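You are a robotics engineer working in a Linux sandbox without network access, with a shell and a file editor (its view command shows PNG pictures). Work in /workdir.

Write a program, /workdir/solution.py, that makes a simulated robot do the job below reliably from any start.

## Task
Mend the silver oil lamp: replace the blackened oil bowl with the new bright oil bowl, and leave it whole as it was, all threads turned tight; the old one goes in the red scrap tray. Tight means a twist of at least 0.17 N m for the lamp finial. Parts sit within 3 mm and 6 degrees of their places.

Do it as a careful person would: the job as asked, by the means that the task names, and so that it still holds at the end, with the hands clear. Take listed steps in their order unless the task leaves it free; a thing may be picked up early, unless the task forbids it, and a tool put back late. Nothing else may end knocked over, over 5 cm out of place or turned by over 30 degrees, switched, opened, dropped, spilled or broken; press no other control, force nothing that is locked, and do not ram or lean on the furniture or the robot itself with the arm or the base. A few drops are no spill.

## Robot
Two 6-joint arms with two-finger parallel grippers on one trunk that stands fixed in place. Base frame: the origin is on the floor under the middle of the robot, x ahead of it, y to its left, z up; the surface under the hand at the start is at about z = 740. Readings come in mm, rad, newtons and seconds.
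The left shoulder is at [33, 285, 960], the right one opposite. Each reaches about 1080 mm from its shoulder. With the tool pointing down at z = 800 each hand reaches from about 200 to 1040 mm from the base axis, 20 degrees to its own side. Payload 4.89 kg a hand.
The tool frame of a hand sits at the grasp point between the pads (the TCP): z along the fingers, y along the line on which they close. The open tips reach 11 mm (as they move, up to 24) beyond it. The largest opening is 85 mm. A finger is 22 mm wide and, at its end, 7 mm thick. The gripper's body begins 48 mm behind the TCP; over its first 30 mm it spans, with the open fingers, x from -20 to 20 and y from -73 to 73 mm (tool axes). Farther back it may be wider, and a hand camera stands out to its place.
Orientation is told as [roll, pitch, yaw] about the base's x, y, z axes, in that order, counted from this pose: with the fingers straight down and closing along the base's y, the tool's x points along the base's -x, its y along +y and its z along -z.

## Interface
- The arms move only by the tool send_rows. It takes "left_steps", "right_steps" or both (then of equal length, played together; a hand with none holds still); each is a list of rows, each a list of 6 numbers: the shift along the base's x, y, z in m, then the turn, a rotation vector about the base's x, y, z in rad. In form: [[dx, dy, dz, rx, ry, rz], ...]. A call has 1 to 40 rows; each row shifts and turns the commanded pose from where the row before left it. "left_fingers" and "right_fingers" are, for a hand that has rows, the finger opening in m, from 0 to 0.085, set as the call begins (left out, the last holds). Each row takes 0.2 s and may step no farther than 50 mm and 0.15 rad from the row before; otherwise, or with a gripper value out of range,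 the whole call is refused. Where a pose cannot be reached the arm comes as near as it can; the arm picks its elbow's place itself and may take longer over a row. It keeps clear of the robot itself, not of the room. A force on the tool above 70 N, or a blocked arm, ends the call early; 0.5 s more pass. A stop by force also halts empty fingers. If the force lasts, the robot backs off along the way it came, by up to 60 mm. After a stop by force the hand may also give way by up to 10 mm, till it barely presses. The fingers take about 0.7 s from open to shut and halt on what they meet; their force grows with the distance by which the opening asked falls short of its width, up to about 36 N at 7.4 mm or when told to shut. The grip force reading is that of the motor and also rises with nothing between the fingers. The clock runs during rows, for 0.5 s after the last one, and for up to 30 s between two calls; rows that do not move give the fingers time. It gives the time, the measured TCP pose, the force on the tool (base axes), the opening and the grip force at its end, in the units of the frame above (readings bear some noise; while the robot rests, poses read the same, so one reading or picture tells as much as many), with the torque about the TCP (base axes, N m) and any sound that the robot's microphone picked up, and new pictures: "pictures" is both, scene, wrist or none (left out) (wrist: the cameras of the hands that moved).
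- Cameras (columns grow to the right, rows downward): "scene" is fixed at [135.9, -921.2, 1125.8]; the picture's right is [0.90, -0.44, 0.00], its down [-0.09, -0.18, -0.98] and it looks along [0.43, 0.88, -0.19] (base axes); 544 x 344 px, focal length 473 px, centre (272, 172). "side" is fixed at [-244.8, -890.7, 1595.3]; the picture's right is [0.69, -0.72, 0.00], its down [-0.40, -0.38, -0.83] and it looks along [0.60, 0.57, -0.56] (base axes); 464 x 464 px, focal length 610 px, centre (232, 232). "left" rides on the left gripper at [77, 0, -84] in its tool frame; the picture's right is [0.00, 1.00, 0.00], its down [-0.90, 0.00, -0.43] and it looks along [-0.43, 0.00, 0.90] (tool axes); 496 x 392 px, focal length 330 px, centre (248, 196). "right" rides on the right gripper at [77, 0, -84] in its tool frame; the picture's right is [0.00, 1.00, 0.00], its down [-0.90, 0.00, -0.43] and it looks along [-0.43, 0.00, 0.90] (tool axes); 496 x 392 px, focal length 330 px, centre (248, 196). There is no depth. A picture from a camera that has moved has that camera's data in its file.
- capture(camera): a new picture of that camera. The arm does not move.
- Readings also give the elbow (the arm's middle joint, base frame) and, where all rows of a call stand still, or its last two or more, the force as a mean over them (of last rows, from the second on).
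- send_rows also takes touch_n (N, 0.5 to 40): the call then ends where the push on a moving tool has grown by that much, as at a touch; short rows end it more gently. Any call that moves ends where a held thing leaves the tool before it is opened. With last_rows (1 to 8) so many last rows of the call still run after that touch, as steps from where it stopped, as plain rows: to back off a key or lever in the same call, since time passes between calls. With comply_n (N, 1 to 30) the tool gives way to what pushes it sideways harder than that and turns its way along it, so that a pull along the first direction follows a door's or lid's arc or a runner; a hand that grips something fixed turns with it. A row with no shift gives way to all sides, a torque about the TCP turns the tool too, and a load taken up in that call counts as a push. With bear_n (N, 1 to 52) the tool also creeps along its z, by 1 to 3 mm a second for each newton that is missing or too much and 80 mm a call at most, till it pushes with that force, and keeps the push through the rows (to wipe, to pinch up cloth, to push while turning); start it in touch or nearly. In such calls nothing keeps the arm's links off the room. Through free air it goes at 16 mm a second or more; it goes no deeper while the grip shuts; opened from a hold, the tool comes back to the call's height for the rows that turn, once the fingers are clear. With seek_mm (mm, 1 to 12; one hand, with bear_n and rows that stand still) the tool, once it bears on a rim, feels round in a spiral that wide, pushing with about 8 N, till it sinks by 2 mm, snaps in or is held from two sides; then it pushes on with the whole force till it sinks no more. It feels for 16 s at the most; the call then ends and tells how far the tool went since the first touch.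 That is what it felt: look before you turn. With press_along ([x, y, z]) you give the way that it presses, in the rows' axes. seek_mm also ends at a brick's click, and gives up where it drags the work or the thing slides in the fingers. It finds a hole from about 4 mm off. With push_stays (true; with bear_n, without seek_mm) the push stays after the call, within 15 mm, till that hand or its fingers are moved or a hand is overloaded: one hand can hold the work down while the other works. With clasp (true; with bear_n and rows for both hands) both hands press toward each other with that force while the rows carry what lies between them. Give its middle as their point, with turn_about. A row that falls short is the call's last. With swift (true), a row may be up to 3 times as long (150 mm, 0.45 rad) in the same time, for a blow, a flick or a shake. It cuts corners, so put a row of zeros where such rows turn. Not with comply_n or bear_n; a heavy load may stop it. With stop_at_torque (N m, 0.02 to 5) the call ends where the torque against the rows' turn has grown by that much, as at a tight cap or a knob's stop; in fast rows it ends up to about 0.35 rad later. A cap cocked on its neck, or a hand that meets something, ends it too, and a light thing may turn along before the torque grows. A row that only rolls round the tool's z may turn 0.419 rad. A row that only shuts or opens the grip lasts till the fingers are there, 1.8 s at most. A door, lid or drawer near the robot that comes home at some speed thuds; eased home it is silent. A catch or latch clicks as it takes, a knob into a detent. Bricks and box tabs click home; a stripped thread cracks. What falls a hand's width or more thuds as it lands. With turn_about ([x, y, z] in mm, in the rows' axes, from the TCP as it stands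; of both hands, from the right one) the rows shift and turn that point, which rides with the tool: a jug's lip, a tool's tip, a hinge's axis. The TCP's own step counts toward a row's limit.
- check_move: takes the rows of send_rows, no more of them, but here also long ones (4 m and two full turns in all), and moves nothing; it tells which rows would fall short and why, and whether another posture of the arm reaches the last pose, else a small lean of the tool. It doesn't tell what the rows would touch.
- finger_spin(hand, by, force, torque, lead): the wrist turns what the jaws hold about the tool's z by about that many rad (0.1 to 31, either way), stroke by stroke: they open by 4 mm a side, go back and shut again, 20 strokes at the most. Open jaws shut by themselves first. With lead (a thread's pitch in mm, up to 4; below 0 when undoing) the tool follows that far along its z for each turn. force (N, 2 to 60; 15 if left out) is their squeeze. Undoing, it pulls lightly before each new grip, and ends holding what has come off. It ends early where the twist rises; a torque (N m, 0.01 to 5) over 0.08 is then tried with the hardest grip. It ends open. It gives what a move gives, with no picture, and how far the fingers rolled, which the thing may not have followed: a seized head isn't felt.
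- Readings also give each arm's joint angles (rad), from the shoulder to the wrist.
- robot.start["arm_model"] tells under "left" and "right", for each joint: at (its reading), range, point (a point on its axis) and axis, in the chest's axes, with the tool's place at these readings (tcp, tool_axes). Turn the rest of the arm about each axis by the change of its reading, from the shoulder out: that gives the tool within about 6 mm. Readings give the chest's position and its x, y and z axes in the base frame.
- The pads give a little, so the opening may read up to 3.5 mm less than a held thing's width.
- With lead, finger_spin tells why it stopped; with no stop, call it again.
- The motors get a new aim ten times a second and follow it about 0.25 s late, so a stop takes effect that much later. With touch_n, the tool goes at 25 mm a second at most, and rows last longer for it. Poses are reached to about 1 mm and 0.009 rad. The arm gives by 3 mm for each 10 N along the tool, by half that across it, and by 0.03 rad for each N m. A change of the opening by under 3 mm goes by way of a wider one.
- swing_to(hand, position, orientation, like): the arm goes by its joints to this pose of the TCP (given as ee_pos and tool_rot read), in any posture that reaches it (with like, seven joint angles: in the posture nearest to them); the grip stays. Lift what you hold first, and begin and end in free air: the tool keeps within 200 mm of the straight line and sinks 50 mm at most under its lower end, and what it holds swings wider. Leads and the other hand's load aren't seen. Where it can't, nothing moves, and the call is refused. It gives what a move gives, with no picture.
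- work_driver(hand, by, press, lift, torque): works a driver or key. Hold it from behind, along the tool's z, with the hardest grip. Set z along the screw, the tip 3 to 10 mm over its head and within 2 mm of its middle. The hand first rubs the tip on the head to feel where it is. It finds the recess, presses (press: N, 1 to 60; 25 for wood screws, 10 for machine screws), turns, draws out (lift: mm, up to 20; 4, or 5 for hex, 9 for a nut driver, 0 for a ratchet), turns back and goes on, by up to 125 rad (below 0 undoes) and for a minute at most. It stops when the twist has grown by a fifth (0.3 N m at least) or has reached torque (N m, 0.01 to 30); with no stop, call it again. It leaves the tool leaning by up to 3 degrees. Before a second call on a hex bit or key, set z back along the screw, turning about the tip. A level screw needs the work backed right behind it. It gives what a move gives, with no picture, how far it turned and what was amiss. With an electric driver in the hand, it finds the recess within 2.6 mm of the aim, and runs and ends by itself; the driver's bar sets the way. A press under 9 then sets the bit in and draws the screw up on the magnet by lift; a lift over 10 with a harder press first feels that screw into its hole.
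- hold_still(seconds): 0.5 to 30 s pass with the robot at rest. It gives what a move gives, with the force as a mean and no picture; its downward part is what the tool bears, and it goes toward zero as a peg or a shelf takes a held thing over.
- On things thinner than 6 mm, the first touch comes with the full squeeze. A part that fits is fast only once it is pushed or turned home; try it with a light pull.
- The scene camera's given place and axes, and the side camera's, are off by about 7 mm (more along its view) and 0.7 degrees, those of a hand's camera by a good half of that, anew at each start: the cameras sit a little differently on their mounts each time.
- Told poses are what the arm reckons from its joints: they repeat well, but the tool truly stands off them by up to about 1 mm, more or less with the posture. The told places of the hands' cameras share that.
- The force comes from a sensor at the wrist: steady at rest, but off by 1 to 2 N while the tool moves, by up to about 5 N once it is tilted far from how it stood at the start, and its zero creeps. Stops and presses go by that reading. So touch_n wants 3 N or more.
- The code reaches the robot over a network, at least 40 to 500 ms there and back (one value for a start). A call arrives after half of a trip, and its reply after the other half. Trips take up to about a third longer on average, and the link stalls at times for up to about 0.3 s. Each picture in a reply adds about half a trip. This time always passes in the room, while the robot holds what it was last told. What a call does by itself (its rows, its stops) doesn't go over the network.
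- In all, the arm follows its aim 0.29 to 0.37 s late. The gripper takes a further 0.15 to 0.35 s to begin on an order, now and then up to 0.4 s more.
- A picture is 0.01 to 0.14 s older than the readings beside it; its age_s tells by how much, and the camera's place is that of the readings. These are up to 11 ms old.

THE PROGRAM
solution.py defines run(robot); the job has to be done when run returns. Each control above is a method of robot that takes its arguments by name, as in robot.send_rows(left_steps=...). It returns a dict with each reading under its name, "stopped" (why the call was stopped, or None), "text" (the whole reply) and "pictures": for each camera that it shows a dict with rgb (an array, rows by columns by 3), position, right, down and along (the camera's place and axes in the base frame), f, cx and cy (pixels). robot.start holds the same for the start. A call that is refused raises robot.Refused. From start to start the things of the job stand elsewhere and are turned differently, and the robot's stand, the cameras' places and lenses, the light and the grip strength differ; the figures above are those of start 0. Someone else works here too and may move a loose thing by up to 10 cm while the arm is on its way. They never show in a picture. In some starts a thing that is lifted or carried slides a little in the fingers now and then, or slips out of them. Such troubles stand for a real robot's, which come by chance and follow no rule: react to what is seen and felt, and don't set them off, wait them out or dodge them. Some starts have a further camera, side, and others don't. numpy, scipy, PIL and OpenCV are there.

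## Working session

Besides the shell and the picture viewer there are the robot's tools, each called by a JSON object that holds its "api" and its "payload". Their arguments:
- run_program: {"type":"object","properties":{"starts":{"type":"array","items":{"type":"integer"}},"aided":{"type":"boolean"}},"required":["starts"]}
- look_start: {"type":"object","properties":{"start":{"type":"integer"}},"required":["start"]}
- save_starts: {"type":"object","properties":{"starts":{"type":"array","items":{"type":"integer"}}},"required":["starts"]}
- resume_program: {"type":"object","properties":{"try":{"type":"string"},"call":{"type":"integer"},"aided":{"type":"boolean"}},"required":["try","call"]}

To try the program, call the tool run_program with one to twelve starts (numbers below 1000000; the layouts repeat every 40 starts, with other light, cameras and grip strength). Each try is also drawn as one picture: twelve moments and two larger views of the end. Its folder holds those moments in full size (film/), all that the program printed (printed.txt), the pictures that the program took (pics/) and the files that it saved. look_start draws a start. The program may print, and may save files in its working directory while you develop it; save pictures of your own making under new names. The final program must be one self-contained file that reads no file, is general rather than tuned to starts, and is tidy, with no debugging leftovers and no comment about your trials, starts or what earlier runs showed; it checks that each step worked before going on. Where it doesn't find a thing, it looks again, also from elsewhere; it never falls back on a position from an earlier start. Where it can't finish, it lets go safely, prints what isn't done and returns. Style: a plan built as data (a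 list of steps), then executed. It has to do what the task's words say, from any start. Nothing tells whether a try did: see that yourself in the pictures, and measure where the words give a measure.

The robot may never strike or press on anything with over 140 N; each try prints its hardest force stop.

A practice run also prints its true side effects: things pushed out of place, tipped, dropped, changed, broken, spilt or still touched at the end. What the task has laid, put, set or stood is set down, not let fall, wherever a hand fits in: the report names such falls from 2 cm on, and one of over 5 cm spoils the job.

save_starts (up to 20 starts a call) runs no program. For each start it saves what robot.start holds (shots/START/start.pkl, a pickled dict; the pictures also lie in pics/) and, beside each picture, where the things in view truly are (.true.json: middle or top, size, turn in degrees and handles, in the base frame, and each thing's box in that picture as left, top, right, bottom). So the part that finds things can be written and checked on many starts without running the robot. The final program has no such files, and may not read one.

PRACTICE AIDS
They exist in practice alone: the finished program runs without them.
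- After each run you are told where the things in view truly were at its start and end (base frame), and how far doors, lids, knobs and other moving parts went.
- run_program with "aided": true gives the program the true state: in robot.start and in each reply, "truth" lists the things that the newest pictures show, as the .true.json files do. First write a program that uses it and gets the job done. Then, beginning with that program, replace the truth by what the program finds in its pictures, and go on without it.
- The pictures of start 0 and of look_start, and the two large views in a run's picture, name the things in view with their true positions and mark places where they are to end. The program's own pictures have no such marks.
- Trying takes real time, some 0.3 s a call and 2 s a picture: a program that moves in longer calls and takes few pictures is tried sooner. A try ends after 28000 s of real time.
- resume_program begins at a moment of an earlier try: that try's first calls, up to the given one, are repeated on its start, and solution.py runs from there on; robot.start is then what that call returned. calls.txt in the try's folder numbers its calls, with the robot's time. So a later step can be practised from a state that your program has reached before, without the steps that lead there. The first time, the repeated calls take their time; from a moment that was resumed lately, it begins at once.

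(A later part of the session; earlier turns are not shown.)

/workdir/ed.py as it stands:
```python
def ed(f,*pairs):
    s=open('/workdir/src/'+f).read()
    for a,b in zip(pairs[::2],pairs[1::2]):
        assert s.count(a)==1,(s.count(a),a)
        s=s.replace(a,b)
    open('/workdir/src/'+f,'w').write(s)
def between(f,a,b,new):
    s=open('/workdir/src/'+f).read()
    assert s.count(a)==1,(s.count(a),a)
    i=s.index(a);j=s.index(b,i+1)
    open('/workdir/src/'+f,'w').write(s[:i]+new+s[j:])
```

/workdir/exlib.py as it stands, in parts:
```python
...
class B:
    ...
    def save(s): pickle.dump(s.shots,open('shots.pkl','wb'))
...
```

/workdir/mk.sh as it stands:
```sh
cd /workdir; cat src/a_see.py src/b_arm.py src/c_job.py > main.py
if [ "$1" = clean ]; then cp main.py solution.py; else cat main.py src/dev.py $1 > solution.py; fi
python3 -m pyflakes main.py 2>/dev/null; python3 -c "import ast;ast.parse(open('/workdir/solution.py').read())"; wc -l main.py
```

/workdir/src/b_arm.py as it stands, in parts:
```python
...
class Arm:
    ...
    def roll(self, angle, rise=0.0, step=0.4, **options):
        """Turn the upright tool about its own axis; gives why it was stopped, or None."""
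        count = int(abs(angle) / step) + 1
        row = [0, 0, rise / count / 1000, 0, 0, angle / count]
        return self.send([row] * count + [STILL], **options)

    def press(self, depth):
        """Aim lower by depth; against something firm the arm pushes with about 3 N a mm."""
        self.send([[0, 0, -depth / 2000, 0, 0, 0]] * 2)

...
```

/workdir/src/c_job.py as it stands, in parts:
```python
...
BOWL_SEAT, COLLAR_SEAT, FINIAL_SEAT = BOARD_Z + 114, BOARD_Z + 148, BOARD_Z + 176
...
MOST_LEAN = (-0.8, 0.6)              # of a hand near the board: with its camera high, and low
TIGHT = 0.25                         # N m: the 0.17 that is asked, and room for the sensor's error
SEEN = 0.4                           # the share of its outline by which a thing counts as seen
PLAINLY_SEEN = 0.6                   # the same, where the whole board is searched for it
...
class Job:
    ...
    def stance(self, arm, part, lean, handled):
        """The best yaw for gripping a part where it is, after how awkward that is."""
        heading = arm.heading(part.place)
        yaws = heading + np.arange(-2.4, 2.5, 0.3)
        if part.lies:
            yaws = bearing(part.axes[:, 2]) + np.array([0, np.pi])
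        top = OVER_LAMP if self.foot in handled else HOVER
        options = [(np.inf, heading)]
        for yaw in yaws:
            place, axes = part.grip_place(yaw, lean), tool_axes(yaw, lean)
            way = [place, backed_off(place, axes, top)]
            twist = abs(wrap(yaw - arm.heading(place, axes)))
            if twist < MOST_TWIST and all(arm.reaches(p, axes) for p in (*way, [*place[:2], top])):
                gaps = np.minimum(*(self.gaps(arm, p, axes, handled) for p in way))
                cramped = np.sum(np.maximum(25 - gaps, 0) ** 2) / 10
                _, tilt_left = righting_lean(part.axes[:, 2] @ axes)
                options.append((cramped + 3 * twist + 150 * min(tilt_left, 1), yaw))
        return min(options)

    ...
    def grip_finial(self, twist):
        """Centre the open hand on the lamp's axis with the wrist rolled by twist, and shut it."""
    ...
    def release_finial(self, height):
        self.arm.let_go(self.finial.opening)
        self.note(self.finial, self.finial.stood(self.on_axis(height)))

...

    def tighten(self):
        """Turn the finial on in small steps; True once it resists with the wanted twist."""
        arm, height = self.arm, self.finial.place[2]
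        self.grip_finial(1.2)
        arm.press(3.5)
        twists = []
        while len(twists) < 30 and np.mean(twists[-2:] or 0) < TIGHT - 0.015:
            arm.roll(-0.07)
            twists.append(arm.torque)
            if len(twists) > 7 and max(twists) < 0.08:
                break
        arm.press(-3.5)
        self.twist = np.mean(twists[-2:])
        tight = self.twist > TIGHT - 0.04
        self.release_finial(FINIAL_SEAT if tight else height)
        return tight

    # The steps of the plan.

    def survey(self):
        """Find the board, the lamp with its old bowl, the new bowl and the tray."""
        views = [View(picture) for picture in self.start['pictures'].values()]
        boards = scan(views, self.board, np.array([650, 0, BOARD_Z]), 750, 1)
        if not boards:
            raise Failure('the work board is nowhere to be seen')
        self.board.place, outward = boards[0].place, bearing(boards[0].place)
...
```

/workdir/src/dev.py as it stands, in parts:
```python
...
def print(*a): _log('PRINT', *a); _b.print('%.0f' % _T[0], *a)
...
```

```bash
cd /workdir && python3 - <<'E'
from ed import *
ed('c_job.py',
"""TIGHT = 0.25                         # N m: the 0.17 that is asked, and room for the sensor's error
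""","""TIGHT = 0.22                         # N m: the 0.17 that is asked, and room for the sensor's error
AIMED_TWIST = 0.27                   # N m: where tightening stops
""")
between('c_job.py',"    def tighten(self):","    # The steps of the plan.",
'''    def tighten(self):
        """Turn the finial on in small steps; True if it then resists as a tight one does."""
        arm, height = self.arm, self.finial.place[2]
        self.grip_finial(1.2)
        arm.press(3.5)
        self.twist = 0.0
        for step in range(24):
            before = arm.torque
            arm.roll(-0.07)
            self.twist = max(self.twist, (before + arm.torque) / 2)
            runs_free = step > 6 and self.twist < 0.07
            if runs_free or self.twist >= AIMED_TWIST:
                break
        arm.press(-3.5)
        self.release_finial(FINIAL_SEAT if self.twist >= TIGHT else height)
        return self.twist >= TIGHT

''')
E
sed -i 's/MOST_TWIST/MOST_ROLL/g' src/b_arm.py src/c_job.py; sed -i 's/^MOST_ROLL = 2.85  /MOST_ROLL = 2.85   /' src/b_arm.py
python3 - <<'E'
import re
p='/workdir/src/c_job.py';s=open(p).read()
s=re.sub(r'(?<![._a-zA-Z])twist(?![_a-z])','roll',s)
s=s.replace("with the wrist rolled by roll, and shut it","at this roll of the wrist, and shut it")
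open(p,'w').write(s)
E
sh mk.sh clean; awk 'length>100{print FILENAME": "FNR": "length}' solution.py; grep -n "twist\|TWIST\| roll\b" src/c_job.py; sed -n '/The steps of the plan/,$p' src/c_job.py | sed -n '28,200p'
```

```text
1303 main.py
14:AIMED_TWIST = 0.27                   # N m: where tightening stops
62:        self.twist = 0.0                 # N m: how hard the finial resisted when last tightened
256:            roll = abs(wrap(yaw - arm.heading(place, axes)))
257:            if roll < MOST_ROLL and all(arm.reaches(p, axes) for p in (*way, [*place[:2], top])):
261:                options.append((cramped + 3 * roll + 150 * min(tilt_left, 1), yaw))
273:        for height, roll in ((high, -1.3), (high, 1.8), (low, np.pi - MOST_ROLL),
275:            yaw = arm.heading(self.foot.place) + roll
494:        roll = self.arm.yaw + wrap(self.seat_yaws[part.seat] - part.yaw, period) - heading
496:            roll = wrap(roll, period)
555:    def grip_finial(self, roll):
556:        """Centre the open hand on the lamp's axis at this roll of the wrist, and shut it."""
558:        yaw = arm.heading(self.foot.place) + roll
574:    def twist_finial(self, angle, step, **options):
602:        self.twist = 0.0
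606:            self.twist = max(self.twist, (before + arm.torque) / 2)
607:            runs_free = step > 6 and self.twist < 0.07
608:            if runs_free or self.twist >= AIMED_TWIST:
611:        self.release_finial(FINIAL_SEAT if self.twist >= TIGHT else height)
612:        return self.twist >= TIGHT
651:            turned = self.twist_finial(2 * MOST_ROLL, 0.2 if height == FINIAL_SEAT else 0.4)
680:            turned = self.twist_finial(-2 * MOST_ROLL, step, stop_at_torque=0.1)
756:    print(f'The lamp is mended, its finial tightened to {job.twist:.2f} N m, '
        at_ease = self.arm.reaches(self.on_axis(OVER_LAMP), spare=100)
        self.use(min(self.arms, key=lambda arm: apart(arm.base, self.foot.place)
                     - 100 * (arm is self.arm and at_ease)))
        self.calibrate()

    def unscrew(self):
        """Turn the finial back, stroke by stroke, till it is free in the fingers."""
        for _ in range(14):
            height = self.finial.place[2]
            self.grip_finial(-MOST_ROLL)
            turned = self.twist_finial(2 * MOST_ROLL, 0.2 if height == FINIAL_SEAT else 0.4)
            height += turned / TURN * PITCH
            if height > THREAD_START and not self.finial_holds():
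                return
            self.release_finial(min(height, THREAD_START))
        raise Failure('the finial does not come off')

    def carry(self, name, deliver):
        """Pick a part up, unless it is in hand, and deliver it."""
        part = getattr(self, name)
        try:
            if self.arm.held is not part:
                self.pick(part, self.tray.place if deliver is Job.to_tray else None)
            if deliver is not Job.to_rod or part not in self.stack:
                self.lift()
            deliver(self)
        except Slipped:
            self.recover(part)
            raise
        if part.lies:
            raise Setback(f'the {part.name} lies on its side')

    def screw_down(self):
        """Run the finial down its thread till it begins to bite, then tighten it."""
        height = THREAD_START if self.arm.held else self.finial.place[2]
        for _ in range(14):
            if not self.arm.held:
                self.grip_finial(MOST_ROLL)
            step = 0.15 if height < FINIAL_SEAT + 1.4 else 0.3
            turned = self.twist_finial(-2 * MOST_ROLL, step, stop_at_torque=0.1)
            height = max(FINIAL_SEAT, height + turned / TURN * PITCH)
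            self.release_finial(height)
            bites = turned > 0.1 - 2 * MOST_ROLL
            if bites and height > FINIAL_SEAT + 2.5:
                self.unscrew()
                raise Setback('the finial binds before it is down')
            if bites and self.tighten():
                return
        raise Failure('the finial does not get tight')

    def check_lamp(self):
        """See that the parts sit in their places on the rod."""
        view = self.hover(self.foot, OVER_LAMP, self.arm.yaw, opening=60)
        for part in self.stack:
            if not self.sits_on_rod(part, view):
                raise Failure(f'the {part.name} does not sit in its place')

    def check_tray(self):
        """See that the blackened bowl still lies in the tray; if not, put it back."""
        self.search(self.tray, self.old_bowl)
        if not self.in_tray(self.old_bowl):
            perform(self, Job.carry, ('old_bowl', Job.to_tray))

    def clear_hand(self):
        """Put down whatever is held and take the working hand away."""
        arm = self.arm
        if arm is None:
            return
        if arm.held and arm.held not in self.stack:
            self.to_board()
        arm.let_go(50)
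        self.withdraw(arm)


PLAN = [
    ('find the lamp, the bright bowl and the scrap tray', Job.survey),
    ('measure the lamp from close by', Job.take_aim),
    ('unscrew the finial', Job.unscrew),
    ('stand the finial on the board', Job.carry, 'finial', Job.to_board),
    ('stand the collar on the board', Job.carry, 'collar', Job.to_board),
    ('lay the blackened bowl in the scrap tray', Job.carry, 'old_bowl', Job.to_tray),
    ('put the bright bowl on the rod', Job.carry, 'new_bowl', Job.to_rod),
    ('put the collar back on the rod', Job.carry, 'collar', Job.to_rod),
    ('put the finial back on the rod', Job.carry, 'finial', Job.to_rod),
    ('screw the finial tight', Job.screw_down),
    ('check the lamp', Job.check_lamp),
    ('check the scrap tray', Job.check_tray),
    ('take the hands away', Job.clear_hand),
]


def perform(job, action, arguments):
    """Do one step, beginning it anew after each setback."""
    for _ in range(ATTEMPTS):
        try:
            return action(job, *arguments)
        except Setback as setback:
            reason = str(setback)
            print(f'Setback: {reason}.')
    raise Failure(reason)


def run(robot):
    job = Job(robot)
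    for index, (_, action, *arguments) in enumerate(PLAN):
        try:
            perform(job, action, arguments)
        except (Failure, robot.Refused) as failure:
            print(f'Stopped: {failure}.')
            print('Not done: ' + '; '.join(step[0] for step in PLAN[index:]) + '.')
            try:
                job.clear_hand()
            except (Failure, Setback, robot.Refused) as trouble:
                print(f'The hand could not be cleared: {trouble}.')
            return
    print(f'The lamp is mended, its finial tightened to {job.twist:.2f} N m, '
          'and the blackened bowl is in the scrap tray.')
```

```bash
cd /workdir && rm -rf src_bak2 && cp -r src src_bak2 && cmp main.py solution.py && grep -n -i "truth\|open(\|pickle\|debug\|trial\|todo" solution.py; md5sum solution.py
```

```text
7b263ff0617bffe98d17065dc2c2eb80  solution.py
```

{"api": "run_program", "payload": {"starts": [30,31,32,33,34,35,36,37,38,39]}}

```text
start 30: the program ran to its end; ended at 556 s after 265 calls; force stops 0; side effects: none; picture: runs/026_start30/film.png
truly, at the start (base frame, mm): lamp foot middle [505.0, -92.0, 846.0], turned -77.0 degrees; lamp stem middle [505.0, -92.0, 825.0], turned -77.0 degrees; bright oil bowl middle [583.0, 65.0, 769.0], turned -30.0 degrees; fluted lamp collar middle [505.0, -92.0, 914.0], turned -77.0 degrees; lamp finial middle [505.0, -92.0, 949.0], turned -77.0 degrees; blackened oil bowl middle [505.0, -92.0, 883.0], turned -77.0 degrees; scrap tray top [455.0, -260.0, 756.0], turned -90.0 degrees; red scrap tray middle [455.0, -260.0, 764.0], turned -90.0 degrees
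truly, at the end (base frame, mm): lamp foot middle [506.0, -93.0, 846.0], turned -77.0 degrees; lamp stem middle [506.0, -93.0, 825.0], turned -77.0 degrees; bright oil bowl middle [506.0, -93.0, 883.0], turned -5.0 degrees; fluted lamp collar middle [506.0, -92.0, 914.0], turned -76.0 degrees; lamp finial middle [506.0, -93.0, 949.0], turned 1.0 degrees; blackened oil bowl middle [456.0, -260.0, 773.0], turned -97.0 degrees; scrap tray top [455.0, -260.0, 756.0], turned -90.0 degrees
The lamp is mended, its finial tightened to 0.29 N m, and the blackened bowl is in the scrap tray.

start 31: the program ran to its end; ended at 609 s after 280 calls; force stops 0; side effects: none; picture: runs/026_start31/film.png
truly, at the start (base frame, mm): lamp foot middle [326.0, -52.0, 846.0], turned -66.0 degrees; lamp stem middle [326.0, -52.0, 825.0], turned -66.0 degrees; bright oil bowl middle [495.0, 117.0, 769.0], turned -23.0 degrees; fluted lamp collar middle [326.0, -52.0, 914.0], turned -66.0 degrees; lamp finial middle [326.0, -52.0, 949.0], turned -66.0 degrees; blackened oil bowl middle [326.0, -52.0, 883.0], turned -66.0 degrees; scrap tray top [405.0, -210.0, 756.0], turned -90.0 degrees; folded blue t-shirt middle [645.0, -536.0, 769.0], turned -90.0 degrees; folded blue t-shirt middle [659.0, -534.0, 749.0], turned -91.0 degrees; lamp leaflet middle [708.0, 34.0, 873.0], turned -84.0 degrees; blue work board middle [415.0, -50.0, 746.0], turned -90.0 degrees
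truly, at the end (base frame, mm): lamp foot middle [326.0, -51.0, 846.0], turned -66.0 degrees; lamp stem middle [326.0, -51.0, 825.0], turned -66.0 degrees; bright oil bowl middle [327.0, -51.0, 883.0], turned 5.0 degrees; fluted lamp collar middle [326.0, -52.0, 914.0], turned -66.0 degrees; lamp finial middle [326.0, -51.0, 949.0], turned 15.0 degrees; blackened oil bowl middle [404.0, -209.0, 773.0], turned -93.0 degrees; scrap tray top [405.0, -210.0, 756.0], turned -90.0 degrees; folded blue t-shirt middle [645.0, -536.0, 769.0], turned -90.0 degrees
The lamp is mended, its finial tightened to 0.33 N m, and the blackened bowl is in the scrap tray.

start 32: the program ran to its end; ended at 491 s after 272 calls; force stops 0; side effects: none; picture: runs/026_start32/film.png
truly, at the start (base frame, mm): lamp foot middle [485.0, -52.0, 846.0], turned -68.0 degrees; lamp stem middle [485.0, -52.0, 825.0], turned -68.0 degrees; bright oil bowl middle [424.0, 95.0, 769.0], turned 90.0 degrees; fluted lamp collar middle [485.0, -52.0, 914.0], turned -68.0 degrees; lamp finial middle [485.0, -52.0, 949.0], turned -68.0 degrees; blackened oil bowl middle [485.0, -52.0, 883.0], turned -68.0 degrees; scrap tray top [455.0, -210.0, 756.0], turned -90.0 degrees; red scrap tray middle [455.0, -210.0, 764.0], turned -90.0 degrees; blue work t-shirt middle [649.0, 390.0, 790.0], its own corners (two of the hem, then the upper outer ends) [[606.0, 291.0, 746.0], [625.0, 324.0, 745.0], [689.0, 294.0, 774.0], [674.0, 294.0, 748.0]], the middle of its top edge [670.0, 449.0, 822.0], 13% lying open
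truly, at the end (base frame, mm): lamp foot middle [486.0, -52.0, 846.0], turned -69.0 degrees; lamp stem middle [486.0, -52.0, 825.0], turned -69.0 degrees; bright oil bowl middle [486.0, -52.0, 883.0], turned 75.0 degrees; fluted lamp collar middle [486.0, -52.0, 914.0], turned -64.0 degrees; lamp finial middle [486.0, -52.0, 949.0], turned 36.0 degrees; blackened oil bowl middle [455.0, -210.0, 773.0], turned -81.0 degrees; scrap tray top [455.0, -210.0, 756.0], turned -90.0 degrees
The lamp is mended, its finial tightened to 0.30 N m, and the blackened bowl is in the scrap tray.

start 33: the program ran to its end; ended at 511 s after 273 calls; force stops 0; side effects: none; picture: runs/026_start33/film.png
truly, at the start (base frame, mm): lamp foot middle [375.0, -57.0, 846.0], turned -82.0 degrees; lamp stem middle [375.0, -57.0, 825.0], turned -82.0 degrees; bright oil bowl middle [525.0, 70.0, 769.0], turned -4.0 degrees; fluted lamp collar middle [375.0, -57.0, 914.0], turned -82.0 degrees; lamp finial middle [375.0, -57.0, 949.0], turned -82.0 degrees; blackened oil bowl middle [375.0, -57.0, 883.0], turned -82.0 degrees; scrap tray top [405.0, -210.0, 756.0], turned -90.0 degrees; lamp leaflet middle [756.0, -92.0, 873.0], turned -84.0 degrees; blue work t-shirt middle [599.0, 390.0, 790.0], its own corners (two of the hem, then the upper outer ends) [[556.0, 291.0, 746.0], [575.0, 324.0, 745.0], [639.0, 294.0, 774.0], [624.0, 294.0, 748.0]], the middle of its top edge [620.0, 449.0, 822.0], 13% lying open; blue work board middle [415.0, -50.0, 746.0], turned -90.0 degrees
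truly, at the end (base frame, mm): lamp foot middle [376.0, -56.0, 846.0], turned -82.0 degrees; lamp stem middle [376.0, -56.0, 825.0], turned -82.0 degrees; bright oil bowl middle [376.0, -57.0, 883.0], turned -10.0 degrees; fluted lamp collar middle [376.0, -56.0, 914.0], turned -83.0 degrees; lamp finial middle [376.0, -56.0, 949.0], turned 11.0 degrees; blackened oil bowl middle [405.0, -210.0, 773.0], turned -104.0 degrees; scrap tray top [405.0, -210.0, 756.0], turned -90.0 degrees; folded blue t-shirt middle [645.0, -536.0, 769.0], turned -90.0 degrees
The lamp is mended, its finial tightened to 0.28 N m, and the blackened bowl is in the scrap tray.

start 34: the program ran to its end; ended at 565 s after 279 calls; force stops 0; side effects: none; picture: runs/026_start34/film.png
truly, at the start (base frame, mm): lamp foot middle [520.0, -99.0, 846.0], turned -109.0 degrees; lamp stem middle [520.0, -99.0, 825.0], turned -109.0 degrees; bright oil bowl middle [525.0, 68.0, 769.0], turned -111.0 degrees; fluted lamp collar middle [520.0, -99.0, 914.0], turned -109.0 degrees; lamp finial middle [520.0, -99.0, 949.0], turned -109.0 degrees; blackened oil bowl middle [520.0, -99.0, 883.0], turned -109.0 degrees; scrap tray top [455.0, -260.0, 756.0], turned -90.0 degrees; red scrap tray middle [455.0, -260.0, 764.0], turned -90.0 degrees; lamp leaflet middle [765.0, -161.0, 873.0], turned -94.0 degrees; blue work board middle [465.0, -100.0, 746.0], turned -90.0 degrees
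truly, at the end (base frame, mm): lamp foot middle [520.0, -99.0, 846.0], turned -109.0 degrees; lamp stem middle [520.0, -99.0, 825.0], turned -110.0 degrees; bright oil bowl middle [520.0, -99.0, 883.0], turned -110.0 degrees; fluted lamp collar middle [520.0, -100.0, 914.0], turned -109.0 degrees; lamp finial middle [520.0, -99.0, 949.0], turned -9.0 degrees; blackened oil bowl middle [455.0, -259.0, 773.0], turned -126.0 degrees; scrap tray top [455.0, -260.0, 756.0], turned -90.0 degrees
The lamp is mended, its finial tightened to 0.31 N m, and the blackened bowl is in the scrap tray.

start 35: the program ran to its end; ended at 565 s after 277 calls; force stops 0; side effects: none; picture: runs/026_start35/film.png
truly, at the start (base frame, mm): lamp foot middle [480.0, -2.0, 846.0], turned -92.0 degrees; lamp stem middle [480.0, -2.0, 825.0], turned -92.0 degrees; bright oil bowl middle [504.0, 205.0, 769.0], turned -141.0 degrees; fluted lamp collar middle [480.0, -2.0, 914.0], turned -92.0 degrees; lamp finial middle [480.0, -2.0, 949.0], turned -92.0 degrees; blackened oil bowl middle [480.0, -2.0, 883.0], turned -92.0 degrees; scrap tray top [405.0, -160.0, 756.0], turned -90.0 degrees; red scrap tray middle [405.0, -160.0, 764.0], turned -90.0 degrees; blue work t-shirt middle [599.0, 440.0, 790.0], its own corners (two of the hem, then the upper outer ends) [[556.0, 341.0, 746.0], [575.0, 374.0, 745.0], [639.0, 344.0, 774.0], [624.0, 344.0, 748.0]], the middle of its top edge [620.0, 499.0, 822.0], 13% lying open; lamp leaflet middle [725.0, -34.0, 873.0], turned -85.0 degrees; washing basket middle [685.0, 444.0, 770.0], turned -90.0 degrees; blue work board middle [415.0, 0.0, 746.0], turned -90.0 degrees; folded blue t-shirt middle [645.0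, -486.0, 769.0], turned -90.0 degrees
truly, at the end (base frame, mm): lamp foot middle [481.0, -2.0, 846.0], turned -93.0 degrees; lamp stem middle [481.0, -2.0, 825.0], turned -93.0 degrees; bright oil bowl middle [482.0, -2.0, 883.0], turned -164.0 degrees; fluted lamp collar middle [481.0, -3.0, 914.0], turned -94.0 degrees; lamp finial middle [481.0, -2.0, 949.0], turned 4.0 degrees; blackened oil bowl middle [405.0, -160.0, 773.0], turned -106.0 degrees; scrap tray top [405.0, -160.0, 756.0], turned -90.0 degrees; blue work t-shirt middle [599.0, 440.0, 790.0], its own corners (two of the hem, then the upper outer ends) [[556.0, 341.0, 746.0], [575.0, 374.0, 745.0], [639.0, 344.0, 774.0], [624.0, 344.0, 748.0]], the middle of its top edge [620.0, 499.0, 822.0], 13% lying open
The lamp is mended, its finial tightened to 0.35 N m, and the blackened bowl is in the scrap tray.

start 36: the program ran to its end; ended at 496 s after 271 calls; force stops 0; side effects: none; picture: runs/026_start36/film.png
truly, at the start (base frame, mm): lamp foot middle [391.0, -105.0, 846.0], turned -96.0 degrees; lamp stem middle [391.0, -105.0, 825.0], turned -95.0 degrees; bright oil bowl middle [552.0, -27.0, 769.0], turned -95.0 degrees; fluted lamp collar middle [391.0, -105.0, 914.0], turned -96.0 degrees; lamp finial middle [391.0, -105.0, 949.0], turned -96.0 degrees; blackened oil bowl middle [391.0, -105.0, 883.0], turned -95.0 degrees; scrap tray top [455.0, -260.0, 756.0], turned -90.0 degrees; red scrap tray middle [455.0, -260.0, 764.0], turned -90.0 degrees
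truly, at the end (base frame, mm): lamp foot middle [392.0, -105.0, 846.0], turned -96.0 degrees; lamp stem middle [392.0, -105.0, 825.0], turned -96.0 degrees; bright oil bowl middle [393.0, -105.0, 883.0], turned -96.0 degrees; fluted lamp collar middle [393.0, -105.0, 914.0], turned -97.0 degrees; lamp finial middle [392.0, -105.0, 949.0], turned 4.0 degrees; blackened oil bowl middle [454.0, -259.0, 773.0], turned -118.0 degrees; scrap tray top [455.0, -260.0, 756.0], turned -90.0 degrees
The lamp is mended, its finial tightened to 0.30 N m, and the blackened bowl is in the scrap tray.

start 37: the program ran to its end; ended at 534 s after 264 calls; force stops 0; side effects: none; picture: runs/026_start37/film.png
truly, at the start (base frame, mm): lamp foot middle [381.0, -48.0, 846.0], turned -82.0 degrees; lamp stem middle [381.0, -48.0, 825.0], turned -82.0 degrees; bright oil bowl middle [473.0, 150.0, 769.0], turned -111.0 degrees; fluted lamp collar middle [381.0, -48.0, 914.0], turned -82.0 degrees; lamp finial middle [381.0, -48.0, 949.0], turned -82.0 degrees; blackened oil bowl middle [381.0, -48.0, 883.0], turned -82.0 degrees; scrap tray top [405.0, -210.0, 756.0], turned -90.0 degrees; lamp leaflet middle [748.0, -9.0, 873.0], turned -95.0 degrees; blue work t-shirt middle [599.0, 391.0, 790.0], its own corners (two of the hem, then the upper outer ends) [[556.0, 292.0, 746.0], [574.0, 324.0, 745.0], [639.0, 294.0, 774.0], [624.0, 294.0, 748.0]], the middle of its top edge [620.0, 450.0, 822.0], 13% lying open
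truly, at the end (base frame, mm): lamp foot middle [382.0, -47.0, 846.0], turned -82.0 degrees; lamp stem middle [382.0, -47.0, 825.0], turned -82.0 degrees; bright oil bowl middle [382.0, -48.0, 883.0], turned -154.0 degrees; fluted lamp collar middle [382.0, -47.0, 914.0], turned -86.0 degrees; lamp finial middle [382.0, -47.0, 949.0], turned 21.0 degrees; blackened oil bowl middle [405.0, -210.0, 773.0], turned -103.0 degrees; scrap tray top [405.0, -210.0, 756.0], turned -90.0 degrees; folded blue t-shirt middle [646.0, -536.0, 769.0], turned -89.0 degrees
Setback: the collar is not between the fingers.
The lamp is mended, its finial tightened to 0.29 N m, and the blackened bowl is in the scrap tray.

start 38: the program ran to its end; ended at 505 s after 267 calls; force stops 0; side effects: none; picture: runs/026_start38/film.png
truly, at the start (base frame, mm): lamp foot middle [353.0, -53.0, 846.0], turned -72.0 degrees; lamp stem middle [353.0, -53.0, 825.0], turned -72.0 degrees; bright oil bowl middle [441.0, 122.0, 769.0], turned 140.0 degrees; fluted lamp collar middle [353.0, -53.0, 914.0], turned -72.0 degrees; lamp finial middle [353.0, -53.0, 949.0], turned -72.0 degrees; blackened oil bowl middle [353.0, -53.0, 883.0], turned -72.0 degrees; scrap tray top [405.0, -210.0, 756.0], turned -90.0 degrees; red scrap tray middle [405.0, -210.0, 764.0], turned -90.0 degrees; blue work t-shirt middle [599.0, 390.0, 790.0], its own corners (two of the hem, then the upper outer ends) [[556.0, 291.0, 746.0], [575.0, 324.0, 745.0], [639.0, 294.0, 774.0], [624.0, 294.0, 748.0]], the middle of its top edge [620.0, 449.0, 822.0], 13% lying open; lamp leaflet middle [719.0, 2.0, 873.0], turned -94.0 degrees; blue work board middle [415.0, -50.0, 746.0], turned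 -90.0 degrees
truly, at the end (base frame, mm): lamp foot middle [354.0, -52.0, 846.0], turned -72.0 degrees; lamp stem middle [354.0, -52.0, 825.0], turned -72.0 degrees; bright oil bowl middle [354.0, -52.0, 883.0], turned 143.0 degrees; fluted lamp collar middle [354.0, -52.0, 914.0], turned -72.0 degrees; lamp finial middle [354.0, -52.0, 949.0], turned 25.0 degrees; blackened oil bowl middle [405.0, -210.0, 773.0], turned -96.0 degrees; scrap tray top [405.0, -210.0, 756.0], turned -90.0 degrees; folded blue t-shirt middle [645.0, -536.0, 769.0], turned -90.0 degrees
The lamp is mended, its finial tightened to 0.28 N m, and the blackened bowl is in the scrap tray.

start 39: the program ran to its end; ended at 483 s after 271 calls; force stops 0; side effects: none; picture: runs/026_start39/film.png
truly, at the start (base frame, mm): lamp foot middle [495.0, -63.0, 846.0], turned -96.0 degrees; lamp stem middle [495.0, -63.0, 825.0], turned -96.0 degrees; bright oil bowl middle [404.0, 71.0, 769.0], turned 162.0 degrees; fluted lamp collar middle [495.0, -63.0, 914.0], turned -96.0 degrees; lamp finial middle [495.0, -63.0, 949.0], turned -96.0 degrees; blackened oil bowl middle [495.0, -63.0, 883.0], turned -96.0 degrees; scrap tray top [405.0, -210.0, 756.0], turned -90.0 degrees; folded blue t-shirt middle [646.0, -536.0, 769.0], turned -89.0 degrees; folded blue t-shirt middle [659.0, -533.0, 749.0], turned -91.0 degrees; red scrap tray middle [405.0, -210.0, 764.0], turned -90.0 degrees
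truly, at the end (base frame, mm): lamp foot middle [496.0, -63.0, 846.0], turned -97.0 degrees; lamp stem middle [496.0, -63.0, 825.0], turned -97.0 degrees; bright oil bowl middle [495.0, -63.0, 883.0], turned 121.0 degrees; fluted lamp collar middle [495.0, -63.0, 914.0], turned -98.0 degrees; lamp finial middle [496.0, -63.0, 949.0], turned 7.0 degrees; blackened oil bowl middle [406.0, -210.0, 773.0], turned -110.0 degrees; scrap tray top [405.0, -210.0, 756.0], turned -90.0 degrees; folded blue t-shirt middle [646.0, -536.0, 769.0], turned -89.0 degrees
The lamp is mended, its finial tightened to 0.28 N m, and the blackened bowl is in the scrap tray.
```

```bash
cd /workdir; md5sum solution.py; ls runs/026_start37 runs/026_start37/film; ls runs/026_start37/pics | grep png | sed -n '28,40p' | tr '\n' ' '
```

```text
7b263ff0617bffe98d17065dc2c2eb80  solution.py
runs/026_start37:
calls.txt
film
film.png
pics
printed.txt
solution.py

runs/026_start37/film:
00_0s.png
01_29s.png
02_55s.png
03_83s.png
04_114s.png
05_145s.png
06_182s.png
07_227s.png
08_282s.png
09_350s.png
10_438s.png
11_534s.png
162_right.png 164_right.png 168_right.png 182_right.png 185_right.png 189_right.png 193_right.png 196_right.png 199_right.png 203_right.png 213_right.png 216_right.png 218_right.png 
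```

View /workdir/runs/026_start37/film.png

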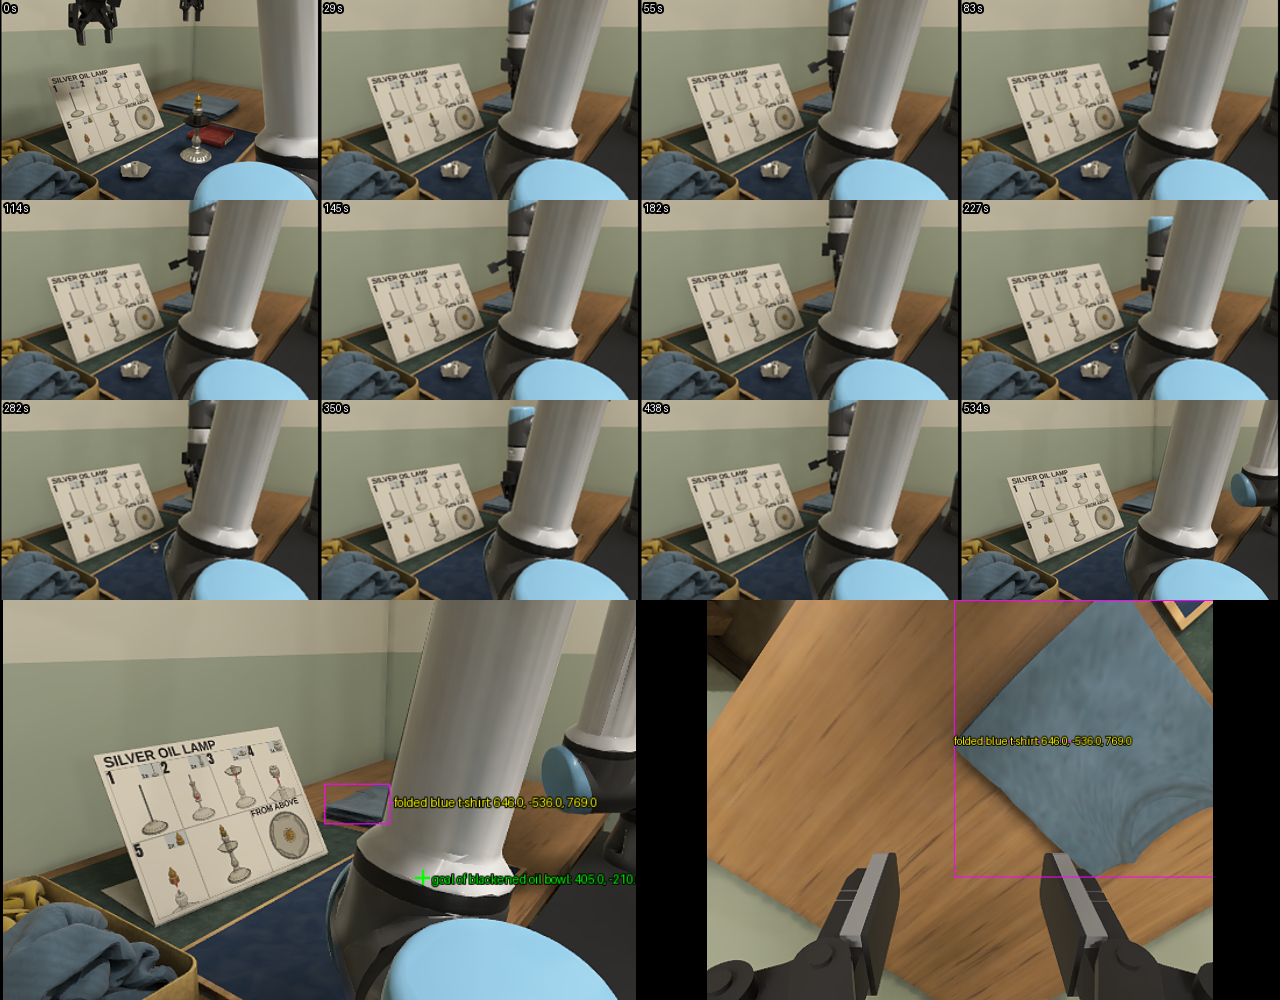

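```bash
cd /workdir && md5sum solution.py && ls runs | tail -12 && for s in 30 31 32 33 34 35 36 37 38 39; do echo $s: $(ls runs/026_start$s/pics/*.png | tail -3 | xargs -n1 basename); done; cat runs/026_start37/printed.txt
```

```text
7b263ff0617bffe98d17065dc2c2eb80  solution.py
025_start1014
025_start1025
026_start30
026_start31
026_start32
026_start33
026_start34
026_start35
026_start36
026_start37
026_start38
026_start39
30: 284_right.png 303_right.png 306_right.png
31: 303_right.png 320_right.png 324_right.png
32: 284_right.png 308_right.png 312_right.png
33: 288_right.png 309_right.png 312_right.png
34: 296_right.png 317_right.png 321_right.png
35: 295_right.png 316_right.png 321_right.png
36: 285_right.png 306_right.png 310_right.png
37: 286_right.png 302_right.png 305_right.png
38: 286_right.png 303_right.png 306_right.png
39: 287_right.png 307_right.png 311_right.png
Setback: the collar is not between the fingers.
The lamp is mended, its finial tightened to 0.29 N m, and the blackened bowl is in the scrap tray.
```

```bash
cd /workdir && mkdir -p /tmp/m && python3 - <<'E'
import glob
from PIL import Image, ImageDraw
def sheet(files, labels, cols, out, sc=0.8):
    w,h=int(496*sc),int(392*sc)
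    rows=(len(files)+cols-1)//cols
    S=Image.new('RGB',(w*cols,h*rows))
    for i,(f,l) in enumerate(zip(files,labels)):
        im=Image.open(f).convert('RGB').resize((w,h),Image.LANCZOS)
        d=ImageDraw.Draw(im); d.rectangle([0,0,70,14],fill='black'); d.text((2,1),l,fill='yellow')
        S.paste(im,((i%cols)*w,(i//cols)*h))
    S.save(out)
ss=range(30,40)
P={s:sorted(glob.glob(f'runs/026_start{s}/pics/*.png')) for s in ss}
sheet([P[s][-2] for s in ss],[str(s) for s in ss],4,'/tmp/m/lamp.png',0.9)
sheet([P[s][-1] for s in ss],[str(s) for s in ss],4,'/tmp/m/tray.png',0.8)
print([p.split('/')[-1] for p in P[37]])
n=[162,164,168,182,185,189,193]
sheet([f'runs/026_start37/pics/{k}_right.png' for k in n],[str(k) for k in n],4,'/tmp/m/s37.png',0.9)
E
sed -n 160,200p runs/026_start37/calls.txt | cut -c1-220
```

```text
['000_left.png', '000_right.png', '000_scene.png', '000_side.png', '005_right.png', '009_right.png', '012_right.png', '018_right.png', '021_right.png', '025_right.png', '035_right.png', '045_right.png', '058_right.png', '068_right.png', '077_right.png', '087_right.png', '104_right.png', '110_right.png', '113_right.png', '117_right.png', '127_right.png', '133_right.png', '136_right.png', '140_right.png', '150_right.png', '156_right.png', '158_right.png', '162_right.png', '164_right.png', '168_right.png', '182_right.png', '185_right.png', '189_right.png', '193_right.png', '196_right.png', '199_right.png', '203_right.png', '213_right.png', '216_right.png', '218_right.png', '223_right.png', '234_right.png', '242_right.png', '250_right.png', '259_right.png', '269_right.png', '276_right.png', '286_right.png', '302_right.png', '305_right.png']
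160 324.1 s send_rows
161 329.0 s send_rows
162 329.1 s capture
163 331.3 s send_rows
164 331.5 s capture
165 333.9 s send_rows
166 336.6 s send_rows
167 339.5 s send_rows
168 339.7 s capture
169 341.7 s send_rows
170 344.1 s send_rows
171 347.0 s send_rows
172 350.5 s send_rows
173 352.1 s send_rows
174 354.2 s send_rows
175 356.9 s send_rows
176 358.4 s send_rows
177 358.6 s capture
178 360.4 s send_rows
179 365.3 s send_rows
180 365.4 s capture
181 367.7 s send_rows
182 367.9 s capture
183 370.3 s send_rows
184 371.9 s send_rows
185 377.4 s send_rows
186 377.6 s capture
187 379.6 s send_rows
188 382.0 s send_rows
189 384.5 s send_rows
190 385.8 s send_rows
191 390.8 s send_rows
192 392.1 s send_rows
193 393.8 s send_rows
194 395.4 s send_rows
195 399.5 s send_rows
196 399.6 s capture
197 401.6 s send_rows
198 402.9 s send_rows
199 408.4 s send_rows
200 409.6 s send_rows
```

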